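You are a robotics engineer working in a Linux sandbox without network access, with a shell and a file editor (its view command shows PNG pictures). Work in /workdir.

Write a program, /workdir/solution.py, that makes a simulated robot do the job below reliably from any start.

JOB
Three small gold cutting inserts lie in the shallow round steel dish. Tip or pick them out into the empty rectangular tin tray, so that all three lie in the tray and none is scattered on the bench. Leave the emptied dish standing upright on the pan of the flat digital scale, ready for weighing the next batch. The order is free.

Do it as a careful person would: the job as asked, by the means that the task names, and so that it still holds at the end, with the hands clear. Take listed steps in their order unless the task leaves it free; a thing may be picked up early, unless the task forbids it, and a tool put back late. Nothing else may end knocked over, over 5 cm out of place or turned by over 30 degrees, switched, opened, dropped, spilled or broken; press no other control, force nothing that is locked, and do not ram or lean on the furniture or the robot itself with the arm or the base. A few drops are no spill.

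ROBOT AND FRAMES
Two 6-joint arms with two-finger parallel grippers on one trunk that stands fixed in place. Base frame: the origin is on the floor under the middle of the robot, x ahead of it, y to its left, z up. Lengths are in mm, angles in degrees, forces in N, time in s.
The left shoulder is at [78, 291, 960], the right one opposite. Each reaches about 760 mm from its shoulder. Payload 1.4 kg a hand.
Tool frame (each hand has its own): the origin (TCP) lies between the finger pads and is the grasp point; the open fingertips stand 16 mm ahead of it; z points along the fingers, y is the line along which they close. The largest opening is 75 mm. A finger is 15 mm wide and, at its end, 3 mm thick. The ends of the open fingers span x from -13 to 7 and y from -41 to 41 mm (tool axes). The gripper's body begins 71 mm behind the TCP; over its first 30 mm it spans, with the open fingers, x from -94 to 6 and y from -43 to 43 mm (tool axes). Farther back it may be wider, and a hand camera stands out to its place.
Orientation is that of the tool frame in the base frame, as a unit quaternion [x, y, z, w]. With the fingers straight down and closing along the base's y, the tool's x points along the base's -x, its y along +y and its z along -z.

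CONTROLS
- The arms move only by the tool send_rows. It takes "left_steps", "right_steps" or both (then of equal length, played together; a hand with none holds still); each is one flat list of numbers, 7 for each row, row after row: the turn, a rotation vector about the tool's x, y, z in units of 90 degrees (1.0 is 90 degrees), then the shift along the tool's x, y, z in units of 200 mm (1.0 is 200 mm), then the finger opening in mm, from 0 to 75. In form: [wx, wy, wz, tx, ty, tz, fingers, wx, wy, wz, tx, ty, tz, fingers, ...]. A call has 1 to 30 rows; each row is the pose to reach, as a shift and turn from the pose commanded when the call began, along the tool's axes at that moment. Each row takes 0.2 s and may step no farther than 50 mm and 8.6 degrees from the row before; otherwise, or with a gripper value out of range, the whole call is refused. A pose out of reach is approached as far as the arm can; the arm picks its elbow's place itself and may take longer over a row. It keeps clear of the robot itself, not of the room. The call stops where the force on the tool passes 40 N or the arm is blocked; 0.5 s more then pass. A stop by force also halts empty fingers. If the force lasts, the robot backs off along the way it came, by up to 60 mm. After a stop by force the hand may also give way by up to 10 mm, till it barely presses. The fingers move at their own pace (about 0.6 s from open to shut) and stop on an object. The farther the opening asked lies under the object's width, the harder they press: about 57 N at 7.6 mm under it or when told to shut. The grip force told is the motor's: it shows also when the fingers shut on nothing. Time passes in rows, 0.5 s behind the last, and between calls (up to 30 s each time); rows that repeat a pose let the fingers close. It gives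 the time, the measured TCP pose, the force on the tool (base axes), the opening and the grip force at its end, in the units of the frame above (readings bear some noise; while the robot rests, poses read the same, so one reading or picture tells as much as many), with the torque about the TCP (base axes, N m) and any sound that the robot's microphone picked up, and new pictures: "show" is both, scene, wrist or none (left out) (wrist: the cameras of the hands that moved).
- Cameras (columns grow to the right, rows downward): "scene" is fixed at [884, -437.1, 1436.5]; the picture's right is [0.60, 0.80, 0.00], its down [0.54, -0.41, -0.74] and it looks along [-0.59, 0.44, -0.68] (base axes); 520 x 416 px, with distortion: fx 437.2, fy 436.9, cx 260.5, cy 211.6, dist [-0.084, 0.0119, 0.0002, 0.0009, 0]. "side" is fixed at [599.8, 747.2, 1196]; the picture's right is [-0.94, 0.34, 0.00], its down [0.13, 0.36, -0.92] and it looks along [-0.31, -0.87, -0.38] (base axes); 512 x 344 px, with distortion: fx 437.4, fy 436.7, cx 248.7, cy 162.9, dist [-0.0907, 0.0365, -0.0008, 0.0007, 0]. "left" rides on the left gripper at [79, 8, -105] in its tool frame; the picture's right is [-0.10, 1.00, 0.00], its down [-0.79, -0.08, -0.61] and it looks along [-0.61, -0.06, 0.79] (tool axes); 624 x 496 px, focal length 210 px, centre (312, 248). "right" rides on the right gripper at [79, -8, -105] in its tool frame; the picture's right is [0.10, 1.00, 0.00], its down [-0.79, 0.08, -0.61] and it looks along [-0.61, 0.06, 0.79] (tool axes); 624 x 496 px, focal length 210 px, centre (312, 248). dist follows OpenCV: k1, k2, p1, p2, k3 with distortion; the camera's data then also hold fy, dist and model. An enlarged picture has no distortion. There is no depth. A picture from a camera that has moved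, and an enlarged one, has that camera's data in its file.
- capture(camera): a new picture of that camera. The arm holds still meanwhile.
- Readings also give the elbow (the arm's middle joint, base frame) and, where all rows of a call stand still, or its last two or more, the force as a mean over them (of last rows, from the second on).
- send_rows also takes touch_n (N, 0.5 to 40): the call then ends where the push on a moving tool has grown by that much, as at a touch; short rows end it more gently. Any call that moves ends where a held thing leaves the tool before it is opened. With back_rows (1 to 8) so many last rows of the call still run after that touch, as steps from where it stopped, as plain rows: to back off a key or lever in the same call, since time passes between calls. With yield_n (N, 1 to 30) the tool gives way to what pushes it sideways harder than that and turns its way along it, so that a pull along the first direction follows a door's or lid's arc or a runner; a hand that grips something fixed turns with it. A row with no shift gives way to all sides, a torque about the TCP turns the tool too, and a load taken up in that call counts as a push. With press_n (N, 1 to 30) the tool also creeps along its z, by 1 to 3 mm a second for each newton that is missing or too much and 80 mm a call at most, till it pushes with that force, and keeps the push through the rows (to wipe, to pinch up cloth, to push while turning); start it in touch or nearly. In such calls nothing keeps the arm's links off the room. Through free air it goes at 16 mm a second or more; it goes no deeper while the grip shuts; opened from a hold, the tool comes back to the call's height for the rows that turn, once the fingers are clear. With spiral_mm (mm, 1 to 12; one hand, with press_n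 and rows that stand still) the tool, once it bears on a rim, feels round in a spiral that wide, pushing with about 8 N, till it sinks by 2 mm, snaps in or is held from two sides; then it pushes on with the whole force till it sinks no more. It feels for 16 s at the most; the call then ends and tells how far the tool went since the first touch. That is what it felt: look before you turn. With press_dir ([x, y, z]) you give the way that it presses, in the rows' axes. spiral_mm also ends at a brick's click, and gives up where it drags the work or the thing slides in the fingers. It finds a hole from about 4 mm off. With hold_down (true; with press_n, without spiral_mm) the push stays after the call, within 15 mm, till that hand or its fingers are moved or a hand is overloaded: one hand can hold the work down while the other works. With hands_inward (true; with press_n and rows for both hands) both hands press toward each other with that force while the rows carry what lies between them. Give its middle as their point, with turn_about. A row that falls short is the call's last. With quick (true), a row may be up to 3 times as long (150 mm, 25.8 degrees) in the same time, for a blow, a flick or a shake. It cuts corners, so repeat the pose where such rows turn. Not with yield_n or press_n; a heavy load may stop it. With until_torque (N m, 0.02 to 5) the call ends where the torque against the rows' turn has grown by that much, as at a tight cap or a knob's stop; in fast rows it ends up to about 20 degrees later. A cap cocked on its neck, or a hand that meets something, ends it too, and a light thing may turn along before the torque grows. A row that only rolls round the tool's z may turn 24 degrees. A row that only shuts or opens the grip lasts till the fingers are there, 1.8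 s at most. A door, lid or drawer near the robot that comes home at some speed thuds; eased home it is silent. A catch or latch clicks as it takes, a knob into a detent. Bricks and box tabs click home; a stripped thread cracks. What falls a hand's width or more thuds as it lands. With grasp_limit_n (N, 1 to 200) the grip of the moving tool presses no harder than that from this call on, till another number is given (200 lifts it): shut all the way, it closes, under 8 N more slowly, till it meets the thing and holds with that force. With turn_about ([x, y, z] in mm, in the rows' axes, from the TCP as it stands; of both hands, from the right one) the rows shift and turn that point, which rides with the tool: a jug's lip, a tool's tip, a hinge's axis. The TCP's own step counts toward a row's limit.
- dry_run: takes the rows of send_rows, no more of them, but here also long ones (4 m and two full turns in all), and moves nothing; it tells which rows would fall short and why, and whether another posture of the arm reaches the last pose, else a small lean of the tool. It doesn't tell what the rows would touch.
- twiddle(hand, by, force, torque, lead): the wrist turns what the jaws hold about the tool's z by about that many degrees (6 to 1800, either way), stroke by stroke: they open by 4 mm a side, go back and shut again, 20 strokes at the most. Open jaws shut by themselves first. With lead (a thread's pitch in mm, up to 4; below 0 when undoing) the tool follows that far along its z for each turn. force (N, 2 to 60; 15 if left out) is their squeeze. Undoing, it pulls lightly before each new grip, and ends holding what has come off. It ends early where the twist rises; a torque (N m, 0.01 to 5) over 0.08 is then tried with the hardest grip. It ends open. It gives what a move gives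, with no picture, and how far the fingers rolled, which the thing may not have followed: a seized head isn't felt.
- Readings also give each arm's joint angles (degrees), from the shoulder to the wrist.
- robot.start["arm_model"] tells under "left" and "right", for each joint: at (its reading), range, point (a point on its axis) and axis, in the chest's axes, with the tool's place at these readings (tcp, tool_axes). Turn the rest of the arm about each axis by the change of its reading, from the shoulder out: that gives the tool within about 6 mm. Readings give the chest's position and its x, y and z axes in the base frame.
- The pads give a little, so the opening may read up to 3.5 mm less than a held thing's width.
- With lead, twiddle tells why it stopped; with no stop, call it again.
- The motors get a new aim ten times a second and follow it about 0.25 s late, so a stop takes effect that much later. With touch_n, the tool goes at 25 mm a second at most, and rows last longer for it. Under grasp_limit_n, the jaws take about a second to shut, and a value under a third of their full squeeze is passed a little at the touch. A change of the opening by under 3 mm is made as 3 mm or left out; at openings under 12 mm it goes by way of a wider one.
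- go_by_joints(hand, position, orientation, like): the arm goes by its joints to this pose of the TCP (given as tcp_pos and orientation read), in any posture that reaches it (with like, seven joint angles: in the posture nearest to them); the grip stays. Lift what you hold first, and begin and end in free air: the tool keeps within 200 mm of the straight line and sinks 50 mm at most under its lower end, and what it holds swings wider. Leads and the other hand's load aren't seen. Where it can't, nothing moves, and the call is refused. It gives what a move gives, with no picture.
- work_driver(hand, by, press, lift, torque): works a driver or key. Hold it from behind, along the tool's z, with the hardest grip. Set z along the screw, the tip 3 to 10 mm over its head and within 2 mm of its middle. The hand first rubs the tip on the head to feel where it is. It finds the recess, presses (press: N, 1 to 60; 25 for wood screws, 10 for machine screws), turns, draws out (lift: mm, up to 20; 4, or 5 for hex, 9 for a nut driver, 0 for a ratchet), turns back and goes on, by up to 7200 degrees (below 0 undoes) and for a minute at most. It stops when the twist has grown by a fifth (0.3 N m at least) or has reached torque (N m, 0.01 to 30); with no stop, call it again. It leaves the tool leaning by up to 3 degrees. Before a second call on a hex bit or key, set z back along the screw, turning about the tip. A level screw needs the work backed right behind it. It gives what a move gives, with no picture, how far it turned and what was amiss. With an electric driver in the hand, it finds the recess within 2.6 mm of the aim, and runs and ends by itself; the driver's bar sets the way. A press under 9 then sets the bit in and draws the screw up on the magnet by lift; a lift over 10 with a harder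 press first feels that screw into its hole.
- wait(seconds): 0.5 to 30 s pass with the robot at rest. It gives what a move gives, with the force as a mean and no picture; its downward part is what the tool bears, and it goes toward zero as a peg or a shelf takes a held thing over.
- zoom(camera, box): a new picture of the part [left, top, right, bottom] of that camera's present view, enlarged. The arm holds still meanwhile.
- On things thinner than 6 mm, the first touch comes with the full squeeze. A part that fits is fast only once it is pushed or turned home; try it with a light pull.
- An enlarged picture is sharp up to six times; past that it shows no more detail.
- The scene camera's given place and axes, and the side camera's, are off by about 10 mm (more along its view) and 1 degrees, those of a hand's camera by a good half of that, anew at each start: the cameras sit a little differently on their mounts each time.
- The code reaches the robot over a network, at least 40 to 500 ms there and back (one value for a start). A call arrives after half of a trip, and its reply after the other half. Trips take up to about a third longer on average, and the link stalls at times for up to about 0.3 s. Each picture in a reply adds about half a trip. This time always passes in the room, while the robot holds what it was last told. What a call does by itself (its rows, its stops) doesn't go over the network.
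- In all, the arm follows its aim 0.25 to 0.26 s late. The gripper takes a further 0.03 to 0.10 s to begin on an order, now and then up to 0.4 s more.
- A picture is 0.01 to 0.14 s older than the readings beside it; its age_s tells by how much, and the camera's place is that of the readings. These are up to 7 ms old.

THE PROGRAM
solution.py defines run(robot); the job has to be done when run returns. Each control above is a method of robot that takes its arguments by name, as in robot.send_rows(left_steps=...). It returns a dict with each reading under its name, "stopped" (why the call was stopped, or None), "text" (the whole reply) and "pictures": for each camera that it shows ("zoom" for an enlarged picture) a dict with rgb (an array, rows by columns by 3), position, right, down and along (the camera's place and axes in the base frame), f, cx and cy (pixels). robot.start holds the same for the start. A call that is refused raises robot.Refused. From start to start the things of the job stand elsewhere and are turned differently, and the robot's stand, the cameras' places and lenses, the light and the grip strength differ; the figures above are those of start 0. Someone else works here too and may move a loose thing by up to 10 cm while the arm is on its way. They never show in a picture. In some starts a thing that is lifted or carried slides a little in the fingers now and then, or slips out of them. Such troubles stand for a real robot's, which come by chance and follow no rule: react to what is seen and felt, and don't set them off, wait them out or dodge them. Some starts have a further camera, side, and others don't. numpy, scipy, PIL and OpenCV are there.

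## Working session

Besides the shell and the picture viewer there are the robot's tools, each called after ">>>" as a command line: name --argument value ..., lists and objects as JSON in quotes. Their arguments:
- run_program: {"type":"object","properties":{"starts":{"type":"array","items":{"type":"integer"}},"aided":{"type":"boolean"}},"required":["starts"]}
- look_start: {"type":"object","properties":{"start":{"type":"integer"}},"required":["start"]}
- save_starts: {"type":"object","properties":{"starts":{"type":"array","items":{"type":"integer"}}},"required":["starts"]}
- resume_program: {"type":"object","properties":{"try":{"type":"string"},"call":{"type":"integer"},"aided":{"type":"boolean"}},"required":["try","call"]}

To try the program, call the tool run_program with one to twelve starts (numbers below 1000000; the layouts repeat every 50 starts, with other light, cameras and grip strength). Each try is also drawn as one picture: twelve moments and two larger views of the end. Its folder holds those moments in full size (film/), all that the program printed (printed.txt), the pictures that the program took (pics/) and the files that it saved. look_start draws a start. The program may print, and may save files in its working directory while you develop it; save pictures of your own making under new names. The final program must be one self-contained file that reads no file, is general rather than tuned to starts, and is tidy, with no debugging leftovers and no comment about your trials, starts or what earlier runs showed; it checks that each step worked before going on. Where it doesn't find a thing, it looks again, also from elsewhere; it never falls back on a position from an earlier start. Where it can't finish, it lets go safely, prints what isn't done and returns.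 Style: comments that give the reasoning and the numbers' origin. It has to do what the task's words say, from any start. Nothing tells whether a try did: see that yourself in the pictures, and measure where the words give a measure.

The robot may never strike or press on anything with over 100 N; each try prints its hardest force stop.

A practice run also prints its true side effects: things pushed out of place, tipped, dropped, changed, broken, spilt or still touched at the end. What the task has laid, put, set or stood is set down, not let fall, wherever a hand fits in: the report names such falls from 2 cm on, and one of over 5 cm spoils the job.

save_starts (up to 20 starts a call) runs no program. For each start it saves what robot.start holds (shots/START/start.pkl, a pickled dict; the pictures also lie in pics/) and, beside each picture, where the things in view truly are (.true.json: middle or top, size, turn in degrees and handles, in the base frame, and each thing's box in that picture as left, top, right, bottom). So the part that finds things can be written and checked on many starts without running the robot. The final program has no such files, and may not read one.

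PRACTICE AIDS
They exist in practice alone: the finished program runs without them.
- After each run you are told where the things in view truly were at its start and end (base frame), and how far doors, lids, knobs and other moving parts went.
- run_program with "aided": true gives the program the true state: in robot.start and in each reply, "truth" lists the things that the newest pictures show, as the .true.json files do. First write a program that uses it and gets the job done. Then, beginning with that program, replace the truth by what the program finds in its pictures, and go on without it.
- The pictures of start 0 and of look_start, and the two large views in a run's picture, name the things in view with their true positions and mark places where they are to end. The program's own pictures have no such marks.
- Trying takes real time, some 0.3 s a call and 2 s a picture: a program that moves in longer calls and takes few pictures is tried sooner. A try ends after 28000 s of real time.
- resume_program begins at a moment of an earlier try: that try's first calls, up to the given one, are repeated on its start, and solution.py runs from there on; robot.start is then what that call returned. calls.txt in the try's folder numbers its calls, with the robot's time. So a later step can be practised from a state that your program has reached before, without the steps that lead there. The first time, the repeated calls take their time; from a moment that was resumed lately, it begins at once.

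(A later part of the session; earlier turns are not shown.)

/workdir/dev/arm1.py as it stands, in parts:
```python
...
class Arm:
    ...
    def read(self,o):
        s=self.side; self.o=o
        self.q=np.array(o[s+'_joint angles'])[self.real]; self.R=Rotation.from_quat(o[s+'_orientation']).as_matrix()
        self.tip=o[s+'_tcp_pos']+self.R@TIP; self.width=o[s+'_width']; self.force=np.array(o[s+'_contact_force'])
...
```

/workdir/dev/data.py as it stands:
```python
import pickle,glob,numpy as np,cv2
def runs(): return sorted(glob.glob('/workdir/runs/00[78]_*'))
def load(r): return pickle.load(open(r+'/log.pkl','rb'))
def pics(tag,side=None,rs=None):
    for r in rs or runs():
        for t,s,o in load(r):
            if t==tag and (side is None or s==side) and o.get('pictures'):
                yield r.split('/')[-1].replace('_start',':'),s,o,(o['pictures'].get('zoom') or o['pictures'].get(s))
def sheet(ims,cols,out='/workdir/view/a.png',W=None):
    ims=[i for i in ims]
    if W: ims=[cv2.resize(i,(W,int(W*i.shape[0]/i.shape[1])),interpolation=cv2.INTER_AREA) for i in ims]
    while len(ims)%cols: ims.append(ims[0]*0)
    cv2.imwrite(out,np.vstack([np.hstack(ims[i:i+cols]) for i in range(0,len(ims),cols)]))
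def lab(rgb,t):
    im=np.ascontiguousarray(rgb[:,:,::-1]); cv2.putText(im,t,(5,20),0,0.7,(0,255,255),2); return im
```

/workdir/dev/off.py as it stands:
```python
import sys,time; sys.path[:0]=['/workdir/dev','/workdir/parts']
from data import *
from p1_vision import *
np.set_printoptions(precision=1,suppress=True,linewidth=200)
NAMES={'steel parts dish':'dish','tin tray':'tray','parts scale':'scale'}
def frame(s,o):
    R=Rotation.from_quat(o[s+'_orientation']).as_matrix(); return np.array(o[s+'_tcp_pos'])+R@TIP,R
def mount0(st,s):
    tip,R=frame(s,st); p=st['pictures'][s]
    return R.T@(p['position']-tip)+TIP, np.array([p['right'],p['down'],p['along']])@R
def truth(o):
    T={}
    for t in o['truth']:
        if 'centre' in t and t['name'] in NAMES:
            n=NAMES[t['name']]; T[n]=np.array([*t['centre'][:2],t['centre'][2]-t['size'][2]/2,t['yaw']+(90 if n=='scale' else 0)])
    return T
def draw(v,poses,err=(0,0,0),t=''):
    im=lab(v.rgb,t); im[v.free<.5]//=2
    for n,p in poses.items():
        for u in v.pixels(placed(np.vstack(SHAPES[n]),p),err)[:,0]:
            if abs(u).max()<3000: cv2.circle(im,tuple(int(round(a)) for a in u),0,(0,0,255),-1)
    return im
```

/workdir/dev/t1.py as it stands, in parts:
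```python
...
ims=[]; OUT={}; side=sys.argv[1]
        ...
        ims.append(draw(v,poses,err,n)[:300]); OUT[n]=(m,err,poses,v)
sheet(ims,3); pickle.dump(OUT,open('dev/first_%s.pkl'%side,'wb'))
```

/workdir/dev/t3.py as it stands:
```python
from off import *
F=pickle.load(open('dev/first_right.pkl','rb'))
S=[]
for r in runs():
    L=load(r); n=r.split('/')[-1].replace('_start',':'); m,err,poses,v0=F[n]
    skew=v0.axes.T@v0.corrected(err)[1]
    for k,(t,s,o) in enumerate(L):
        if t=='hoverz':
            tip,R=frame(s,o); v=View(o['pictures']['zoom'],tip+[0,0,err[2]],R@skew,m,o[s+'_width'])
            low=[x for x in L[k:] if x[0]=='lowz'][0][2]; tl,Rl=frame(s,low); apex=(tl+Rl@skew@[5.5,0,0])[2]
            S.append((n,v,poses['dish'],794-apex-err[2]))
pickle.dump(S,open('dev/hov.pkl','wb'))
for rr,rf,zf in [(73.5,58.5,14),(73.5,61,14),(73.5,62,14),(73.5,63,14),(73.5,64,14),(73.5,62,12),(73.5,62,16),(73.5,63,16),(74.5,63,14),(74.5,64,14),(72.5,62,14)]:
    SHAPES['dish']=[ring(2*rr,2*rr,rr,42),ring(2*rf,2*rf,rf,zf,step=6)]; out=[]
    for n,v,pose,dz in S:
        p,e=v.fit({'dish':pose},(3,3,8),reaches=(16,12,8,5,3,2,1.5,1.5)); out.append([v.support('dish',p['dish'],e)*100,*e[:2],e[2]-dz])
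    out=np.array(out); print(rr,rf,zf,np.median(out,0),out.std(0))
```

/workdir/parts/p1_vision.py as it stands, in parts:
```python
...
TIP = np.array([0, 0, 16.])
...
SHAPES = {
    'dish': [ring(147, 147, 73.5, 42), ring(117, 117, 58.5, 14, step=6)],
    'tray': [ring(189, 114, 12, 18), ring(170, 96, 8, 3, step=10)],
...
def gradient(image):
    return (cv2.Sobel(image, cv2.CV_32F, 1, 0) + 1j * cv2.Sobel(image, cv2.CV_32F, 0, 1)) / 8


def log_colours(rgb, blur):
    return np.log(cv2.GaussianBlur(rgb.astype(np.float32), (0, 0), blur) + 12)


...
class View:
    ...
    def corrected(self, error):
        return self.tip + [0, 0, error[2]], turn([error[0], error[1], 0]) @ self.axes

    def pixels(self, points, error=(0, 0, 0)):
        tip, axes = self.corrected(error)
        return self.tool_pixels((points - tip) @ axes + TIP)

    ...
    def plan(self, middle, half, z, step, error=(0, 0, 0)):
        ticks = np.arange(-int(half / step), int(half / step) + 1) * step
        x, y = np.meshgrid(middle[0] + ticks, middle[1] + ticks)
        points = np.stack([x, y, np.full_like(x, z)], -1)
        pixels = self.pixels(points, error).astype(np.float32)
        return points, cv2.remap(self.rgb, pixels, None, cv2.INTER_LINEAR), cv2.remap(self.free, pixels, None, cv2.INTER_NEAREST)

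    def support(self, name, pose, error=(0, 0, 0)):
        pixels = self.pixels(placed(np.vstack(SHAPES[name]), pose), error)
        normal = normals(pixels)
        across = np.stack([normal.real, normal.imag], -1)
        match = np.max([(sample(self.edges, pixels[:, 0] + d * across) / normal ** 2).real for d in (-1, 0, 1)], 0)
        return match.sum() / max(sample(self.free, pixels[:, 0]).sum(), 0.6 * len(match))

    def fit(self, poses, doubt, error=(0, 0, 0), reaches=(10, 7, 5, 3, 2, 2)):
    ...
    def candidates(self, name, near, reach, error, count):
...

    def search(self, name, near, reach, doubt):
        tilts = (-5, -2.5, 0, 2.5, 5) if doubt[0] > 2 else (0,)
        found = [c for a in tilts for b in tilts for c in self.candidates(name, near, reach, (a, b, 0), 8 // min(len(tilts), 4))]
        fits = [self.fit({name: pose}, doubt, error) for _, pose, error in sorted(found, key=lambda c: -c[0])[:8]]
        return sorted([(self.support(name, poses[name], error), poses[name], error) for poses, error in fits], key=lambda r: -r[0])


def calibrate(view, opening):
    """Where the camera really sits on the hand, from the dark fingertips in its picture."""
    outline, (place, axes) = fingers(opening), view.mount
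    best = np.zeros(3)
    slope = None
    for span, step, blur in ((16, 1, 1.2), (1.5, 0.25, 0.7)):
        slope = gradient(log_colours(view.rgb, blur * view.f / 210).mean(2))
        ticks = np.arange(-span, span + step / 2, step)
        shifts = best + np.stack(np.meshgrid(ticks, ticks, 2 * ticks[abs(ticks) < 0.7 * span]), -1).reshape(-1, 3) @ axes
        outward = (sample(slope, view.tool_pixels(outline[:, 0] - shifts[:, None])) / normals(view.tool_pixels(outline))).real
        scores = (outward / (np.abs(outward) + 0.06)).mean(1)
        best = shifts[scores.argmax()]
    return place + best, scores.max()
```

```bash
cd /workdir; sed -i "s/ring(147, 147, 73.5, 42), ring(117, 117, 58.5, 14, step=6)/ring(146, 146, 73, 42), ring(125, 125, 62.5, 14, step=6)/" parts/p1_vision.py
python3 dev/t1.py right | cut -c1-170; python3 dev/t3.py >/dev/null
cat > dev/t4.py <<'EOF'
from off import *
S=pickle.load(open('dev/hov.pkl','rb')); ims=[]; O=[]
for n,v,pose,dz in S:
    t0=time.time(); R=v.search('dish',pose,40,(1.5,1.5,6)); sc,p,e=R[0]; p2,e2=v.fit({'dish':p},(1.5,1.5,6),e,(3,2,1.5,1.5))
    print(n,'%.2f'%sc,(p-pose)[:2],e,'| %.2f'%v.support('dish',p2['dish'],e2),e2,'dz %.1f'%(e2[2]-dz),'%.1f'%(time.time()-t0)); ims.append(draw(v,p2,e2,n)); O.append((n,v,p2['dish'],e2))
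sheet(ims[::5],3); pickle.dump(O,open('dev/hov2.pkl','wb'))
EOF
python3 dev/t4.py
```

```text
007:1 dish 0.85/0.64 [-5.1  2.7] err [-4.7  1.4 -0.4] | tray 0.83/0.43 [5.3 2.2 2. ] | scale 0.83/0.60 [-7.9  4.7  1.1] | joint [-3.7  1.8 -3.3] [-6.4  5.6 87.8] [0.6 7.7
007:2 dish 0.85/0.00 [ 3.3 -5.1] err [ 0.2 -3.5  4.2] | tray 0.86/0.44 [  2.   -5.3 179.5] | scale 0.73/0.53 [ 4.8 -6.6 -0.3] | joint [ 0.2 -2.7  4.5] [ 0.8 -5.5 95.4] [ 
007:3 dish 0.85/0.00 [ 3.  -5.4] err [-2.6 -1.1 -1.1] | tray 0.71/0.62 [  0.6  -0.4 178.6] | scale 0.60/0.60 [  3.2 -10.    0.6] | joint [-2.  -0.4 -3.9] [ 0.6 -4.5 85.5]
007:5 dish 0.83/0.00 [ 5.2 -9.2] err [ 0.1 -3.4  4.1] | tray 0.87/0.50 [ -4.3  -9.6 177.8] | scale 0.78/0.55 [16.6 -8.7 -2.5] | joint [ 0. -3.  6.] [ 4.9 -8.8 88.1] [ -4.
008:10 dish 0.85/0.00 [ 7.4 -1.6] err [-2.9  1.9 -1.3] | tray 0.89/0.58 [  3.2   3.4 178.4] | scale 0.63/0.57 [12.  -0.7  0.5] | joint [-2.  2. -4.] [ 7.   1.  97.3] [  2
008:12 dish 0.83/0.00 [ 9.9 -5.6] err [-0.6  2.   1.2] | tray 0.88/0.49 [ -2.2   2.2 175.9] | scale 0.77/0.53 [ 24.   -5.6 356. ] | joint [-0.4  1.5 -0.6] [10.9 -5.9 90.2
008:16 dish 0.85/0.00 [11.9 -4.6] err [-4.4  2.9 -3.2] | tray 0.60/0.42 [  0.5   1.7 177. ] | scale 0.67/0.52 [ 17.4 -14.1   1.1] | joint [-3.2  3.8 -6.2] [ 9.1 -1.  78.5
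008:17 dish 0.82/0.00 [ 6.4 -8.6] err [-0.1 -2.   2.6] | tray 0.86/0.35 [-0.5 -3.6 -2. ] | scale 0.78/0.51 [17.2 -5.6 -1.5] | joint [ 0.2 -2.1  3.8] [ 7.7 -5.9 90.4] [ 0.
008:21 dish 0.81/0.64 [  9.7 -11.3] err [-3.2 -0.9  0.3] | tray 0.89/0.43 [-3.1 -9.1 -2.9] | scale 0.77/0.53 [ 24.1  -7.  356.4] | joint [-2.4 -0.5  1.2] [10.7 -6.6 86.8]
008:27 dish 0.83/0.00 [-2.4 -2.7] err [-0.9  1.1 -0.5] | tray 0.89/0.52 [  2.8  -1.8 181.5] | scale 0.58/0.49 [-2.8 -1.8  1.2] | joint [-0.5  0.1 -2.3] [ 0.  -1.6 95.3] [
008:4 dish 0.85/0.00 [ 2. -1.] err [-1.5  0.3 -0.6] | tray 0.76/0.46 [ -5.1   5.9 178.4] | scale 0.80/0.55 [10.2  0.8 -1.3] | joint [-0.9 -0.  -3. ] [ 2.   0.2 98.8] [ -4
008:51 dish 0.83/0.65 [-3.5  2.3] err [-5.1  1.3 -1. ] | tray 0.82/0.43 [6.4 2.7 2.2] | scale 0.75/0.52 [-8.7  3.5  1.4] | joint [-4.2  2.1 -3.2] [-5.5  4.6 92.2] [1.3 7.
008:6 dish 0.82/0.00 [-2.6 -4.4] err [-0.3  0.1  0.5] | tray 0.63/0.47 [ 4.1 -5.1  1.6] | scale 0.74/0.52 [-1.9 -4.8  1.1] | joint [-0.2 -0.4  2.3] [ -0.4  -3.1 101.7] [ 
008:8 dish 0.82/0.00 [10.  -4.8] err [-2.2 -0.7  2.1] | tray 0.85/0.48 [  3.3   1.1 176.9] | scale 0.78/0.53 [19.1 -2.4 -2.5] | joint [-2.2 -0.3  7.6] [11.  -1.5 94.2] [ 
007:1 0.86 [4.2 3.9] [-0.5  0.9 -4.5] | 0.86 [-0.3  0.8 -4.6] dz 0.4 0.0
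007:1 0.84 [3.4 2.5] [-0.2  0.2 -2.5] | 0.85 [-0.2  0.3 -2.9] dz 14.1 0.0
007:1 0.79 [6.5 1.7] [-0.3  0.7 -5.1] | 0.78 [-0.4  0.5 -5. ] dz 1.1 0.0
007:2 0.88 [-2.1  2.9] [-1.1  0.2 -3.4] | 0.88 [-0.9  0.2 -3.4] dz 0.7 0.0
007:2 0.76 [-1.4  3.5] [ 0.1 -0.3 -0.4] | 0.83 [-0.3 -0.3 -2. ] dz 1.9 0.0
007:2 0.84 [-0.2  5.4] [-0.1 -0.6 -3. ] | 0.84 [-0.1 -0.6 -3. ] dz 0.1 0.0
007:3 0.90 [-4.8  8.5] [-0.8  0.3  1. ] | 0.90 [-0.6  0.2  1. ] dz -0.1 0.0
007:3 0.85 [-4.1  7. ] [-0.1 -0.1  1.3] | 0.85 [-0.  -0.1  1.3] dz -0.5 0.0
007:3 0.84 [-2.5  7.9] [-0.5  0.2  1.7] | 0.84 [-0.3  0.1  1.7] dz 0.1 0.0
007:5 0.86 [-7.2  5.8] [-0.9 -0.2 -2.9] | 0.86 [-0.8 -0.1 -2.9] dz 1.0 0.0
007:5 0.84 [-5.9  5.3] [-0.7 -0.6 -2.9] | 0.84 [-0.6 -0.5 -3. ] dz 0.6 0.0
007:5 0.86 [-4.4  8. ] [-0.9 -0.4 -3.2] | 0.86 [-0.8 -0.4 -3.3] dz 1.0 0.0
008:10 0.88 [-13.7  11.4] [-0.4  0.7 -2.6] | 0.88 [-0.3  0.6 -2.7] dz 0.9 0.0
008:10 0.84 [-12.    9.2] [ 0.2  0.3 -1.6] | 0.83 [ 0.2  0.2 -1.6] dz -0.7 0.0
008:10 0.86 [-10.1  10.7] [-0.4  0.4 -0.9] | 0.86 [-0.4  0.3 -0.9] dz 0.8 0.0
008:12 0.88 [-15.1  11.3] [ 0.1  0.3 -3.8] | 0.89 [ 0.   0.4 -3.9] dz -0.4 0.1
008:12 0.83 [-11.6   9.5] [ 0.4 -0.  -2.2] | 0.83 [ 0.2  0.1 -2.7] dz 0.1 0.0
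008:12 0.84 [-11.8  13.3] [ 0.3 -0.3 -3.3] | 0.85 [ 0.2 -0.2 -3.3] dz 0.6 0.1
008:16 0.89 [-14.9  10.7] [0.  0.1 0.9] | 0.89 [0.  0.1 0.9] dz -1.3 0.0
008:16 0.82 [-11.8   8.4] [0.4 0.3 1.8] | 0.82 [0.4 0.3 1.8] dz -0.8 0.0
008:16 0.89 [-11.7  11.4] [0.4 0.2 2.1] | 0.89 [0.3 0.2 2.1] dz 0.0 0.0
008:17 0.74 [-10.3   3.8] [-0.6 -0.6 -0.8] | 0.76 [-0.2 -0.6 -1.1] dz 3.2 0.0
008:17 0.84 [-9.6  2.6] [-0.6 -0.3 -2.9] | 0.83 [-0.5 -0.3 -2.9] dz 0.4 0.0
008:17 0.86 [-8.   4.9] [-0.9 -0.1 -3.1] | 0.87 [-0.9 -0.  -3.1] dz 0.1 0.0
008:21 0.84 [-15.4   7.1] [-0.8  0.3 -2.9] | 0.85 [-0.6  0.2 -3. ] dz 0.5 0.0
008:21 0.84 [-13.6   5.7] [-0.2 -0.1 -2.1] | 0.83 [-0.2 -0.1 -2.1] dz 0.6 0.0
008:21 0.81 [-12.3   9.5] [-0.3 -0.5 -2.3] | 0.81 [-0.2 -0.5 -2.4] dz 2.7 0.0
008:27 0.87 [-1.1  5.9] [-0.4  0.7 -1.5] | 0.86 [-0.3  0.6 -1.5] dz -0.3 0.0
008:27 0.80 [-2.   4.4] [-0.1  0.3 -1.2] | 0.80 [-0.1  0.2 -1. ] dz -0.8 0.0
008:27 0.87 [0.4 4.4] [-0.3  0.3 -0.9] | 0.85 [-0.3  0.3 -0.9] dz -0.1 0.0
008:4 0.88 [-5.5  3.3] [-0.7  0.5  0.8] | 0.88 [-0.6  0.4  0.7] dz -0.6 0.0
008:4 0.84 [-4.4  1.3] [-0.3  0.1  0.8] | 0.84 [-0.3  0.1  0.7] dz -0.8 0.0
008:4 0.87 [-3.4  3.5] [-0.6  0.2  1.2] | 0.89 [-0.5  0.2  1.1] dz 0.0 0.0
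008:51 0.73 [5.6 5.5] [ 0.2  0.9 -2.1] | 0.78 [ 0.2  0.5 -3.5] dz 0.7 0.0
008:51 0.74 [3.9 5.2] [ 0.3 -0.2  1.8] | 0.77 [-0.  -0.2  0.8] dz 3.5 0.0
008:51 0.79 [5.9 3.1] [-0.1  0.6 -4. ] | 0.76 [-0.1  0.5 -4. ] dz 3.5 0.0
008:6 0.86 [0.1 6.6] [-0.6  0.3 -2.5] | 0.86 [-0.5  0.3 -2.5] dz 2.0 0.0
008:6 0.81 [-1.3  4.7] [-0.3 -0.1 -2.7] | 0.82 [-0.2 -0.1 -2.7] dz 0.9 0.0
008:6 0.87 [1.  4.6] [-0.4 -0.2 -1.9] | 0.89 [-0.3 -0.2 -2. ] dz 2.4 0.0
008:8 0.88 [-15.7   5.1] [ 0.1  0.8 -9.3] | 0.88 [ 0.1  0.8 -9.9] dz 0.9 0.0
008:8 0.75 [-12.1   6.2] [ 0.6  0.1 -3.8] | 0.75 [ 0.5  0.1 -3.6] dz 6.0 0.0
008:8 0.86 [-12.8   5.9] [-0.1  0.5 -8. ] | 0.87 [-0.   0.4 -8.2] dz 1.8 0.0
```

```bash
cd /workdir; cat > dev/t5.py <<'EOF'
from off import *
S=pickle.load(open('dev/hov2.pkl','rb')); ims=[]
for n,v,pose,e in S[::3][:12]:
    P,rgb,free=v.plan(pose,55,798.8,.4,e); c=log_colours(rgb,1.)
    g=(c[...,1]-c[...,2])-1.2*np.abs(c[...,0]-c[...,1]-.1)
    ims+=[lab(rgb,n),lab(np.repeat((np.clip(g+.2,0,1.3)*196).astype(np.uint8)[...,None],3,2),'')]
sheet(ims,6)
EOF
python3 dev/t5.py
```

```text
(no output)
```

View /workdir/view/a.png

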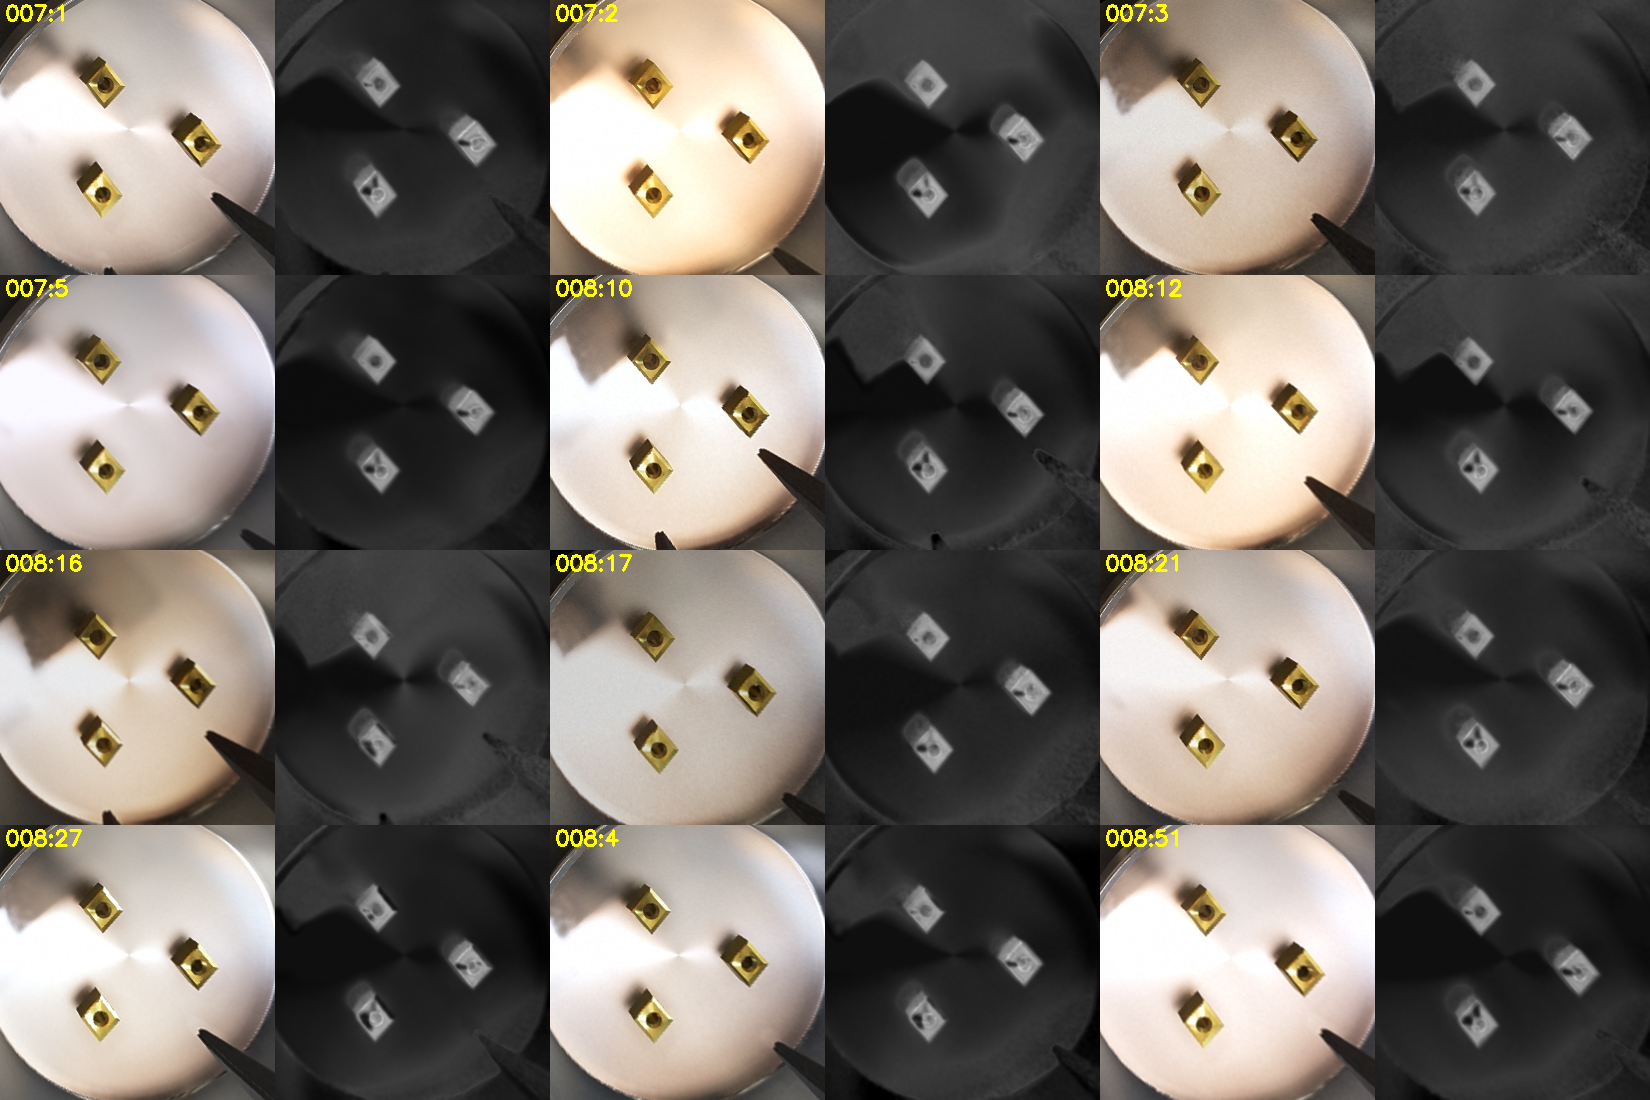

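```bash
cd /workdir; python3 - <<'EOF'
import sys; sys.path.insert(0,'dev')
from off import *
L=load(runs()[5])
for t,s,o in L:
    if t in('survey','survey2') and s=='right': print(t,[x for x in o['truth'] if 'insert' in x['name'] or 'dish' in x['name']])
S=pickle.load(open('dev/hov2.pkl','rb')); ims=[]
for n,v,pose,e in S[::3][3:7]:
  for z in (794,799,801):
    P,rgb,free=v.plan(pose+[24,0,0,0],16,z,.1,e); im=lab(rgb,n+' %d'%z); cv2.circle(im,(160,160),2,(0,0,255),-1)
    cv2.polylines(im,[np.array([[160+83,160],[160,160+99],[160-83,160],[160,160-99]])],True,(255,0,0)); ims.append(im)
sheet(ims,6)
EOF
```

```text
survey [{'name': 'carbide turning insert', 'centre': [515.0, 2.0, 796.0], 'size': [19.0, 16.0, 5.0], 'yaw': -90.0, 'tilt': 0, 'foot_top_z': [794.0, 799.0]}, {'name': 'carbide turning insert', 'centre': [515.0, -42.0, 796.0], 'size': [19.0, 16.0, 5.0], 'yaw': -90.0, 'tilt': 0, 'foot_top_z': [794.0, 799.0]}, {'name': 'carbide turning insert', 'centre': [554.0, -20.0, 796.0], 'size': [19.0, 16.0, 5.0], 'yaw': -90.0, 'tilt': 0, 'foot_top_z': [794.0, 799.0]}, {'name': 'steel parts dish', 'centre': [530.0, -20.0, 801.0], 'size': [150.0, 146.0, 42.0], 'yaw': -90.0, 'tilt': 0, 'foot_top_z': [780.0, 822.0]}]
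survey2 [{'name': 'carbide turning insert', 'centre': [383.0, -237.0, 786.0], 'size': [19.0, 16.0, 5.0], 'yaw': -125.0, 'tilt': 0, 'foot_top_z': [784.0, 789.0]}, {'name': 'carbide turning insert', 'centre': [416.0, -236.0, 786.0], 'size': [19.0, 16.0, 5.0], 'yaw': -126.0, 'tilt': 0, 'foot_top_z': [784.0, 789.0]}, {'name': 'carbide turning insert', 'centre': [450.0, -237.0, 786.0], 'size': [19.0, 16.0, 5.0], 'yaw': -128.0, 'tilt': 0, 'foot_top_z': [784.0, 789.0]}, {'name': 'steel parts dish', 'centre': [530.0, -20.0, 801.0], 'size': [150.0, 146.0, 42.0], 'yaw': -90.0, 'tilt': 0, 'foot_top_z': [780.0, 822.0]}]
```

View /workdir/view/a.png

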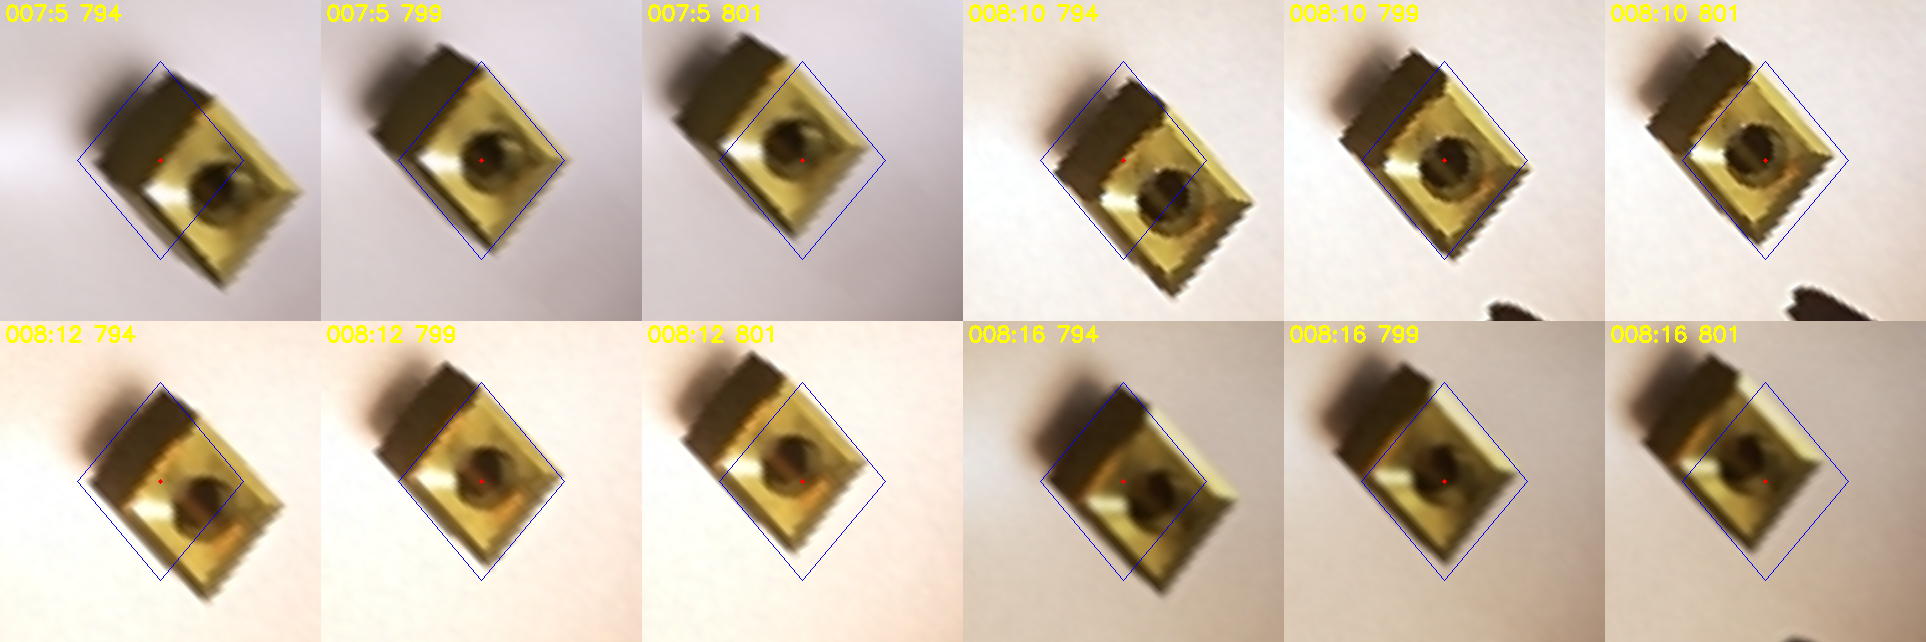

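```bash
cd /workdir; python3 - <<'EOF'
s=open('parts/p1_vision.py').read()
old=s[s.index("    def search(self"):s.index("def calibrate")]
new='''    def search(self, name, near, reach, doubt):
        tilts = (-5, -2.5, 0, 2.5, 5) if doubt[0] > 2 else (0,)
        found = [c for a in tilts for b in tilts for c in self.candidates(name, near, reach, (a, b, 0), 8 // min(len(tilts), 4))]
        fits = [self.judged(name, pose, doubt, error) for _, pose, error in sorted(found, key=lambda c: -c[0])[:8]]
        if not fits:
            return []
        _, pose, error = max(fits, key=lambda fit: fit[0])
        for nudge in np.vstack([np.diag([1, 1, 4]), -np.diag([1, 1, 4])]):
            shift = self.ground(self.pixels(pose[:3], error), pose[2], error + nudge) - pose[:3]
            fits.append(self.judged(name, pose + np.r_[shift, 0], doubt, error + nudge, (3, 2, 1.5, 1.5)))
        return sorted(fits, key=lambda r: -r[0])

    def judged(self, name, pose, doubt, error, reaches=(10, 7, 5, 3, 2, 1.5)):
        poses, error = self.fit({name: pose}, doubt, error, reaches)
        return self.support(name, poses[name], error), poses[name], error

    def ground(self, pixel, z, error=(0, 0, 0)):
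        tip, axes = self.corrected(error)
        eye = tip + axes @ (self.mount[0] - TIP)
        ray = axes @ self.mount[1].T @ np.r_[(pixel - self.centre) / self.f, 1]
        return eye + ray * (z - eye[2]) / ray[2]

    def inserts(self, middle, half, floor):
        step = 1.
        points, rgb, free = self.plan(middle, half + 20, floor + 2.4, step)
        colours = log_colours(rgb, 0.7)
        gold = colours[..., 1] - colours[..., 2] - 1.2 * np.abs(colours[..., 0] - colours[..., 1] - 0.1)
        gold -= cv2.medianBlur(np.clip(gold * 100 + 100, 0, 255).astype(np.uint8), 45) / 100 - 1
        disc = cv2.GaussianBlur(gold, (0, 0), 3.5)
        found = []
        for i, j in np.argwhere((disc == maximum_filter(disc, 13)) & (disc > 0.15)):
            distance = np.linalg.norm(points - points[i, j], axis=-1)
            body = (gold > 0.6 * disc[i, j]) & (distance < 13)
            around = np.mean(gold[(distance > 16) & (distance < 22)] > 0.6 * disc[i, j])
            slope = gradient(gold)[distance < 13]
            flats = np.degrees(np.angle(np.sum(slope ** 4 / (np.abs(slope) ** 2 + 1e-9)))) / 4
            found.append((np.r_[points[body].mean(0)[:2], floor], flats, disc[i, j], body.sum(), around, colours[body].mean(0)))
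        return found


'''
s=s.replace(old,new); open('parts/p1_vision.py','w').write(s)
EOF
python3 dev/t4.py | awk '{print $1,$2,$(NF-1)}' | paste -s -d'|' 
cat > dev/t6.py <<'EOF'
from off import *
S=pickle.load(open('dev/hov2.pkl','rb'))
def cor(v,e):
    tip,ax=v.corrected(e); v.tip,v.axes=tip,ax; return v
E=[]
for n,v,pose,e in S:
    v=cor(v,e); I=v.inserts(pose,65,794); nom=np.array([[-15,22],[-15,-22],[24,0]])
    for p,fl,d,a,ar,c in I:
        r=p[:2]-pose[:2]-nom; r=r[np.linalg.norm(r,axis=1).argmin()]; E.append([*r,fl%90,d*100,a,ar*100])
        if np.linalg.norm(r)>4 or d<.3 or abs(fl%90-45)>12: print(n,r,'%.0f %.2f'%(fl%90,d),a,'%.2f'%ar)
E=np.array(E); print(len(E),np.percentile(E,[0,5,50,95,100],axis=0))
for side in('right','left'):
  F=pickle.load(open('dev/first_%s.pkl'%side,'rb'))
  for r in runs():
    L=load(r); n=r.split('/')[-1].replace('_start',':'); m,err,poses,v0=F[n]; skew=v0.axes.T@v0.corrected(err)[1]
    for t,s,o in L:
        if s==side and t in('survey','survey2')[:1+(s=='right')]:
            tip,R=frame(s,o); v=View(o['pictures'][s],tip+[0,0,err[2]],R@skew,m,60); T=np.array([x['centre'] for x in o['truth'] if 'insert' in x['name']]+[[0,0,0]])
            I=v.inserts([480,-50],400,788); out=''
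            for p,fl,d,a,ar,c in I:
                ok=np.linalg.norm((T-p)[:,:2],axis=1).min()<35
                if ok: out+=' +%.2f/%d/%.2f'%(d,a,ar)
                elif ar<.25 and d>.2 and 250<p[0]<740: out+=' [%d,%d %.2f/%d/%.2f rg%.2f]'%(*p[:2],d,a,ar,c[0]-c[1])
            print(n,s,t,len(T)-1,out)
EOF
python3 dev/t6.py
```

```text
007:1 0.86 0.4|007:1 0.85 14.2|007:1 0.82 1.1|007:2 0.88 0.7|007:2 0.83 1.0|007:2 0.86 0.3|007:3 0.90 0.1|007:3 0.85 -0.5|007:3 0.84 0.0|007:5 0.86 1.1|007:5 0.84 0.6|007:5 0.87 0.6|008:10 0.88 0.8|008:10 0.84 -0.6|008:10 0.87 0.7|008:12 0.89 -0.6|008:12 0.83 0.0|008:12 0.85 0.6|008:16 0.89 -1.3|008:16 0.83 -0.8|008:16 0.90 -0.0|008:17 0.83 1.2|008:17 0.85 0.6|008:17 0.87 0.1|008:21 0.88 0.4|008:21 0.84 0.6|008:21 0.83 2.8|008:27 0.87 -0.4|008:27 0.80 -0.8|008:27 0.87 -0.1|008:4 0.88 -0.6|008:4 0.84 -0.6|008:4 0.89 0.1|008:51 0.84 -1.0|008:51 0.81 0.3|008:51 0.80 3.3|008:6 0.86 2.0|008:6 0.82 0.9|008:6 0.88 2.2|008:8 0.89 0.4|008:8 0.83 1.1|008:8 0.87 1.7
007:1 [3.2 3. ] 49 0.36 160 0.00
007:1 [3.6 4.7] 50 0.46 178 0.00
007:1 [1.3 3.9] 51 0.49 189 0.00
007:2 [-12.5 -32.9] 45 0.16 324 0.17
007:2 [-31.5 -28. ] 54 0.19 331 0.30
007:2 [-46.8  -4.5] 8 0.17 258 0.22
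007:3 [-10.6  40.2] 22 0.17 211 0.00
007:5 [-41.2   1.4] 20 0.16 223 0.08
008:10 [2.7 3.6] 48 0.49 174 0.00
008:10 [ 4.8 -6.9] 62 0.17 228 0.00
008:10 [ 6.2 -0.1] 42 0.48 178 0.00
008:10 [-7.9 42.5] 21 0.17 287 0.03
008:12 [0.7 2.4] 45 0.29 151 0.00
008:12 [-32.2 -38.5] 53 0.16 292 0.07
008:12 [-44.3  57.1] 83 0.19 145 0.13
008:16 [ 55.9 -54.9] 29 0.15 115 0.10
008:16 [-22.9 -42.2] 57 0.19 301 0.12
008:16 [-49.8 -10.4] 83 0.16 220 0.14
008:17 [ 16.9 -57.3] 33 0.15 198 0.14
008:21 [3.2 2.5] 47 0.36 170 0.00
008:21 [-19.6 -36.3] 59 0.16 367 0.12
008:27 [ 12.4 -20.1] 58 0.15 249 0.01
008:51 [3.3 2.7] 49 0.34 155 0.00
008:51 [3.7 5. ] 50 0.40 166 0.00
008:51 [1.7 4.3] 52 0.45 176 0.00
008:6 [ 54.5 -51.7] 22 0.16 123 0.17
008:6 [ 3.9 -7.4] 62 0.15 180 0.00
008:6 [-52.6 -20.4] 6 0.17 286 0.13
008:8 [ 55.8 -56.8] 26 0.16 172 0.16
105 [[-52.6 -57.3   6.1  15.2 115.    0. ]
 [-32.1 -38.1  22.5  15.6 146.    0. ]
 [  1.5   1.6  46.1  40.2 172.    0. ]
 [  5.9   4.2  58.3  48.9 286.8  14.3]
 [ 55.9  57.1  83.3  51.2 367.   30. ]]
007:1 right survey 3  +0.41/150/0.00 +0.35/139/0.00 +0.31/133/0.00
007:1 right survey2 3  +0.47/175/0.00 +0.49/183/0.00 +0.46/149/0.00
007:2 right survey 3  +0.35/149/0.00 +0.30/143/0.00 +0.26/124/0.00
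007:2 right survey2 3  +0.47/171/0.00 +0.41/170/0.00 +0.44/161/0.00
007:3 right survey 3  +0.29/148/0.00 +0.29/142/0.00 +0.30/136/0.00
007:3 right survey2 3  +0.47/171/0.00 +0.31/114/0.00
007:5 right survey 3  [344,-119 0.26/447/0.15 rg0.13] +0.46/160/0.00 +0.41/153/0.00 +0.40/157/0.00 [367,324 0.22/325/0.23 rg0.11]
007:5 right survey2 3  +0.58/188/0.00 +0.54/184/0.00 +0.55/178/0.00 [365,322 0.22/337/0.24 rg0.12]
008:10 right survey 3  +0.18/221/0.04 +0.31/115/0.00 +0.38/118/0.00 +0.28/161/0.00
008:10 right survey2 3  +0.49/150/0.00 +0.43/145/0.00 +0.25/170/0.00
008:12 right survey 3  +0.37/153/0.00 +0.32/120/0.00 +0.28/149/0.00 [378,359 0.21/324/0.24 rg0.12]
008:12 right survey2 3  +0.38/163/0.00 +0.37/140/0.00 +0.24/66/0.00 [375,345 0.21/304/0.20 rg0.12]
008:16 right survey 3  +0.32/109/0.00 +0.27/139/0.00 +0.21/114/0.00 [314,107 0.20/170/0.00 rg0.11]
008:16 right survey2 3  +0.37/118/0.00
008:17 right survey 3  +0.31/143/0.00 [308,32 0.22/254/0.18 rg0.10] +0.32/142/0.00 +0.24/168/0.00 [467,145 0.21/278/0.15 rg0.13]
008:17 right survey2 3  +0.45/155/0.00 +0.53/165/0.00 +0.52/180/0.00 [307,16 0.21/258/0.10 rg0.09] [474,148 0.21/276/0.14 rg0.13]
008:21 right survey 3  +0.36/150/0.00 +0.36/146/0.00 +0.23/142/0.00
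008:21 right survey2 3  +0.51/175/0.00 +0.45/180/0.00 +0.36/169/0.00
008:27 right survey 3  +0.27/131/0.00 +0.32/133/0.00 +0.29/105/0.00 [467,96 0.22/281/0.17 rg0.14]
008:27 right survey2 3  +0.45/104/0.00 +0.46/113/0.00 +0.41/124/0.00 [480,96 0.21/248/0.16 rg0.14]
008:4 right survey 3  +0.39/128/0.00 +0.31/148/0.00 +0.33/135/0.00
008:4 right survey2 3  +0.46/142/0.00 +0.59/170/0.00
008:51 right survey 3  +0.31/145/0.00 +0.24/158/0.00 +0.17/135/0.00
008:51 right survey2 3  +0.36/158/0.00 +0.41/161/0.00 +0.38/159/0.00 [334,135 0.22/340/0.24 rg0.13]
008:6 right survey 3  +0.30/134/0.00 +0.32/140/0.00 +0.24/142/0.00 [323,162 0.21/317/0.19 rg0.09]
008:6 right survey2 3 
008:8 right survey 3  +0.31/148/0.00 +0.33/158/0.00 +0.30/107/0.00
008:8 right survey2 3  +0.50/215/0.00 +0.58/191/0.00 +0.50/168/0.00 [306,71 0.25/336/0.23 rg0.11]
007:1 left survey 3  [327,-453 0.24/356/0.20 rg0.19] +0.29/293/0.00 +0.30/255/0.00 +0.43/159/0.00 [342,88 0.28/363/0.23 rg0.12]
007:2 left survey 3 
007:3 left survey 3  +0.24/305/0.00 +0.27/269/0.00 +0.36/259/0.00 [252,-33 0.21/176/0.05 rg0.18]
007:5 left survey 3  +0.41/233/0.00 +0.39/215/0.00 +0.40/254/0.00 [342,94 0.22/319/0.22 rg0.16]
008:10 left survey 3  +0.27/284/0.07 +0.29/267/0.03 [255,-16 0.21/191/0.03 rg0.19] +0.50/161/0.00
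008:12 left survey 3  [340,-305 0.22/421/0.01 rg0.17] +0.46/255/0.00 +0.39/223/0.00 +0.29/246/0.00 [344,100 0.21/340/0.20 rg0.15]
008:16 left survey 3  +0.37/201/0.00 +0.39/185/0.00 +0.42/219/0.00
008:17 left survey 3  [297,-383 0.33/352/0.25 rg0.10] +0.53/215/0.00 +0.51/218/0.00 +0.47/228/0.00 [659,197 0.22/86/0.00 rg0.14] [694,282 0.20/147/0.01 rg0.08]
008:21 left survey 3  +0.35/239/0.00 +0.33/256/0.06 +0.36/283/0.00 [338,94 0.28/403/0.23 rg0.11]
008:27 left survey 3  +0.39/214/0.00 +0.41/196/0.00 +0.35/202/0.00
008:4 left survey 3  +0.43/258/0.00 +0.48/224/0.00 +0.39/261/0.00 [292,66 0.27/388/0.24 rg0.14]
008:51 left survey 3  +0.34/251/0.00 +0.35/209/0.00 +0.34/242/0.00 [341,73 0.22/351/0.24 rg0.12]
008:6 left survey 3  +0.36/237/0.00 +0.36/210/0.00 +0.37/186/0.00 [284,-219 0.22/354/0.25 rg0.17]
008:8 left survey 3  +0.35/257/0.00 +0.30/291/0.01 +0.34/244/0.00 [294,32 0.26/391/0.19 rg0.12]
```

```bash
cd /workdir; cat > dev/t7.py <<'EOF'
from off import *
S=pickle.load(open('dev/hov2.pkl','rb'))
def cor(v,e):
    tip,ax=v.corrected(e); v.tip,v.axes=tip,ax; return v
A=[];B=[];W=[]
def col(v,P,rgb): 
    c=log_colours(rgb,.7); ref=np.median(log_colours(v.rgb,1)[v.free>0]@np.array([[1,-1,0],[0,1,-1]]).T,0); return c@np.array([[1,-1,0],[0,1,-1]]).T,ref
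R=[]
for n,v,pose,e in S:
    v=cor(v,e); I=[i for i in v.inserts(pose,65,794) if i[2]>.25]; P,rgb,free=v.plan(pose,80,796.4,1.); c,ref=col(v,P,rgb); R.append(ref)
    d=np.min([np.linalg.norm((P-i[0])[...,:2],axis=-1) for i in I],0); A.append((c[d<6],ref)); B.append((c[(d>20)&(free>0)],ref))
print(np.percentile(R,[0,50,100],axis=0)*100)
F=pickle.load(open('dev/first_right.pkl','rb'))
for n,(m,err,poses,v) in F.items():
    P,rgb,free=v.plan([450,-50],300,783,2.,err); c,ref=col(v,P,rgb); d=np.linalg.norm((P-poses['dish'][:3])[...,:2],axis=-1); W.append((c[(d>60)&(free>0)],ref))
ims=[]
for k in (0,1):
    H=[np.histogram2d(*np.vstack([c-k*r for c,r in X]).T[::-1],bins=(150,100),range=[[-.3,1.2],[-.3,.7]])[0] for X in (W,A,B)]
    im=np.stack([np.log1p(h)/np.log1p(h.max()) for h in H],-1); im=cv2.resize((im*255).astype(np.uint8),None,fx=5,fy=5,interpolation=0)
    for t in range(0,750,50): cv2.line(im,(150,t),(156,t),(255,255,255)); cv2.line(im,(t,150),(t,156),(255,255,255))
    ims.append(im)
sheet(ims,2)
EOF
python3 dev/t7.py
```

```text
[[ 1.7 -0.2]
 [ 5.5  5.6]
 [13.4 16.1]]
```

View /workdir/view/a.png

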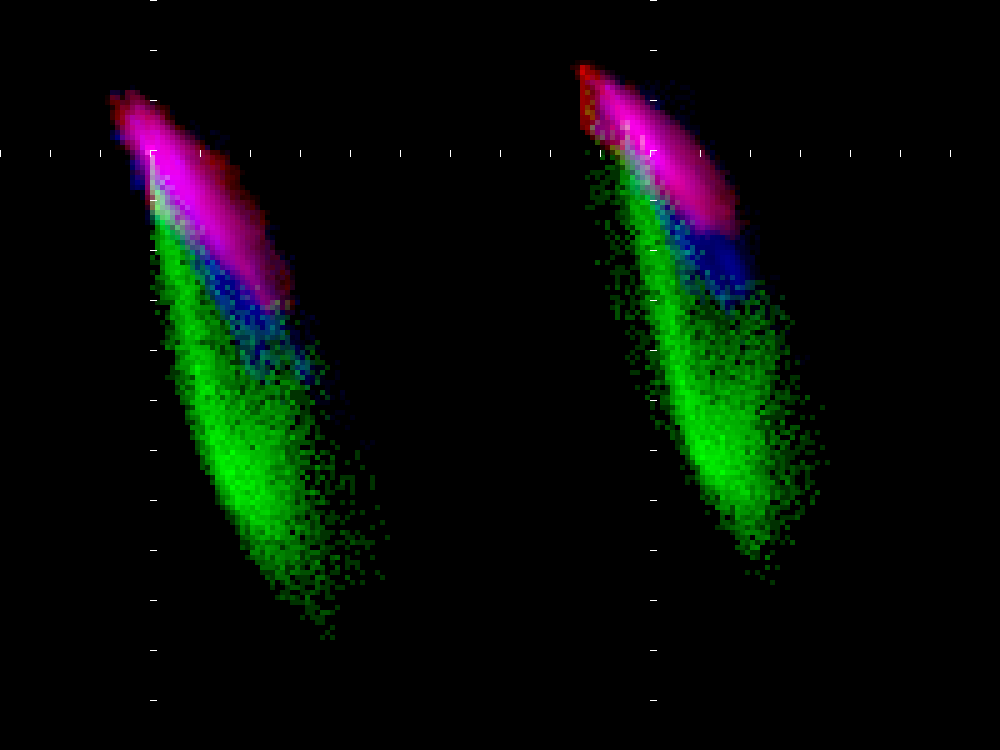

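```bash
cd /workdir; python3 - <<'EOF'
s=open('parts/p1_vision.py').read()
s=s.replace("""        gold = colours[..., 1] - colours[..., 2] - 1.2 * np.abs(colours[..., 0] - colours[..., 1] - 0.1)
        gold -= cv2.medianBlur(np.clip(gold * 100 + 100, 0, 255).astype(np.uint8), 45) / 100 - 1
""","""        gold = colours[..., 1] - colours[..., 2] - 1.2 * np.abs(colours[..., 0] - colours[..., 1])
        gold = np.clip(gold, 0, 1)
        gold -= cv2.medianBlur((gold * 255).astype(np.uint8), 45) / 255
""").replace("(disc > 0.15)","(disc > 0.08)")
open('parts/p1_vision.py','w').write(s)
s=open('dev/t6.py').read()
s=s.replace("if np.linalg.norm(r)>4 or d<.3 or abs(fl%90-45)>12","if np.linalg.norm(r)>6 or d<.25 or abs(fl%90-45)>12").replace("ar<.25 and d>.2","ar<.25 and d>.1").replace("for side in('right','left')","for side in('right',)")
open('dev/t6.py','w').write(s)
EOF
python3 dev/t6.py
```

```text
007:1 [3.9 3.5] 45 0.22 137 0.00
007:1 [4.2 5.1] 49 0.31 157 0.00
007:3 [2.4 3.9] 45 0.22 130 0.00
007:5 [2.5 3.3] 42 0.24 133 0.00
007:5 [1.7 1.5] 43 0.25 133 0.00
008:10 [2.6 4.3] 44 0.22 138 0.00
008:10 [ 7.4 -1.4] 63 0.08 99 0.00
008:10 [6.6 0.6] 40 0.29 162 0.00
008:12 [0.7 1.9] 43 0.24 139 0.00
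008:16 [0.5 3.1] 40 0.23 111 0.00
008:17 [2.6 3.4] 45 0.24 132 0.00
008:21 [2.1 4. ] 43 0.24 134 0.00
008:27 [2.6 2.5] 47 0.23 123 0.00
008:4 [2.1 3.3] 43 0.25 130 0.00
008:51 [4.2 3.4] 48 0.17 124 0.00
008:51 [4.6 5.5] 51 0.23 143 0.00
008:6 [2.9 2.6] 47 0.24 122 0.00
008:8 [2.4 4.2] 43 0.18 124 0.00
008:8 [2.  2.5] 45 0.19 130 0.00
87 [[ -0.5  -1.4  40.1   8.2  99.    0. ]
 [  0.6   0.2  40.9  22.1 122.3   0. ]
 [  1.9   2.1  45.1  29.1 151.    0. ]
 [  4.1   4.2  49.6  34.4 170.7   0. ]
 [  7.4   5.5  62.8  37.2 183.    0. ]]
007:1 right survey 3  [341,-142 0.10/357/0.24 rg0.15] +0.29/123/0.00 +0.22/114/0.00 +0.24/103/0.00
007:1 right survey2 3  +0.32/157/0.00 +0.37/167/0.00 +0.33/118/0.00
007:2 right survey 3  +0.30/134/0.00 +0.24/121/0.00 +0.26/127/0.00
007:2 right survey2 3  +0.39/160/0.00 +0.34/159/0.00 +0.38/148/0.00
007:3 right survey 3  +0.13/129/0.00 +0.15/123/0.00 +0.21/101/0.00
007:3 right survey2 3  +0.36/153/0.00 +0.22/94/0.00
007:5 right survey 3  +0.28/120/0.00 +0.23/113/0.00 +0.25/123/0.00
007:5 right survey2 3  +0.37/166/0.00 +0.32/156/0.00 +0.33/148/0.00
008:10 right survey 3  +0.19/103/0.00 +0.25/102/0.00 +0.22/141/0.00
008:10 right survey2 3  +0.33/135/0.00 +0.27/121/0.00 +0.16/134/0.00
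008:12 right survey 3  [347,-135 0.12/294/0.20 rg0.15] +0.29/131/0.00 +0.24/100/0.00 +0.28/150/0.00
008:12 right survey2 3  +0.28/128/0.00 +0.27/122/0.00 +0.17/60/0.00 [346,-132 0.12/304/0.20 rg0.15] [373,334 0.14/337/0.23 rg0.14]
008:16 right survey 3  +0.16/95/0.00 +0.15/100/0.00 +0.15/97/0.00
008:16 right survey2 3  +0.21/97/0.00
008:17 right survey 3  +0.19/139/0.00 +0.19/141/0.00 +0.21/141/0.00
008:17 right survey2 3  +0.29/140/0.00 +0.35/151/0.00 +0.34/161/0.00
008:21 right survey 3  [343,-120 0.11/404/0.24 rg0.14] +0.27/120/0.00 +0.24/118/0.00 +0.21/148/0.00
008:21 right survey2 3  +0.34/153/0.00 +0.29/147/0.00 +0.24/161/0.00 [345,-116 0.11/333/0.21 rg0.14]
008:27 right survey 3  +0.15/117/0.00 +0.19/124/0.00 +0.23/94/0.00
008:27 right survey2 3  +0.32/99/0.00 +0.34/109/0.00 +0.30/136/0.00
008:4 right survey 3  +0.25/111/0.00 +0.17/139/0.00 +0.24/114/0.00
008:4 right survey2 3  +0.27/119/0.00 +0.39/144/0.00
008:51 right survey 3  +0.18/129/0.00 +0.10/143/0.00 +0.11/142/0.00
008:51 right survey2 3  +0.22/124/0.00 +0.28/129/0.00 +0.26/142/0.00
008:6 right survey 3  +0.13/114/0.00 +0.15/131/0.00 [293,2 0.11/387/0.25 rg0.11] +0.16/127/0.00 [294,58 0.12/273/0.18 rg0.12]
008:6 right survey2 3 
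008:8 right survey 3  +0.16/125/0.00 +0.16/132/0.00 +0.21/92/0.00 [309,99 0.10/284/0.20 rg0.13]
008:8 right survey2 3  +0.34/188/0.00 +0.41/168/0.00 +0.34/141/0.00
```

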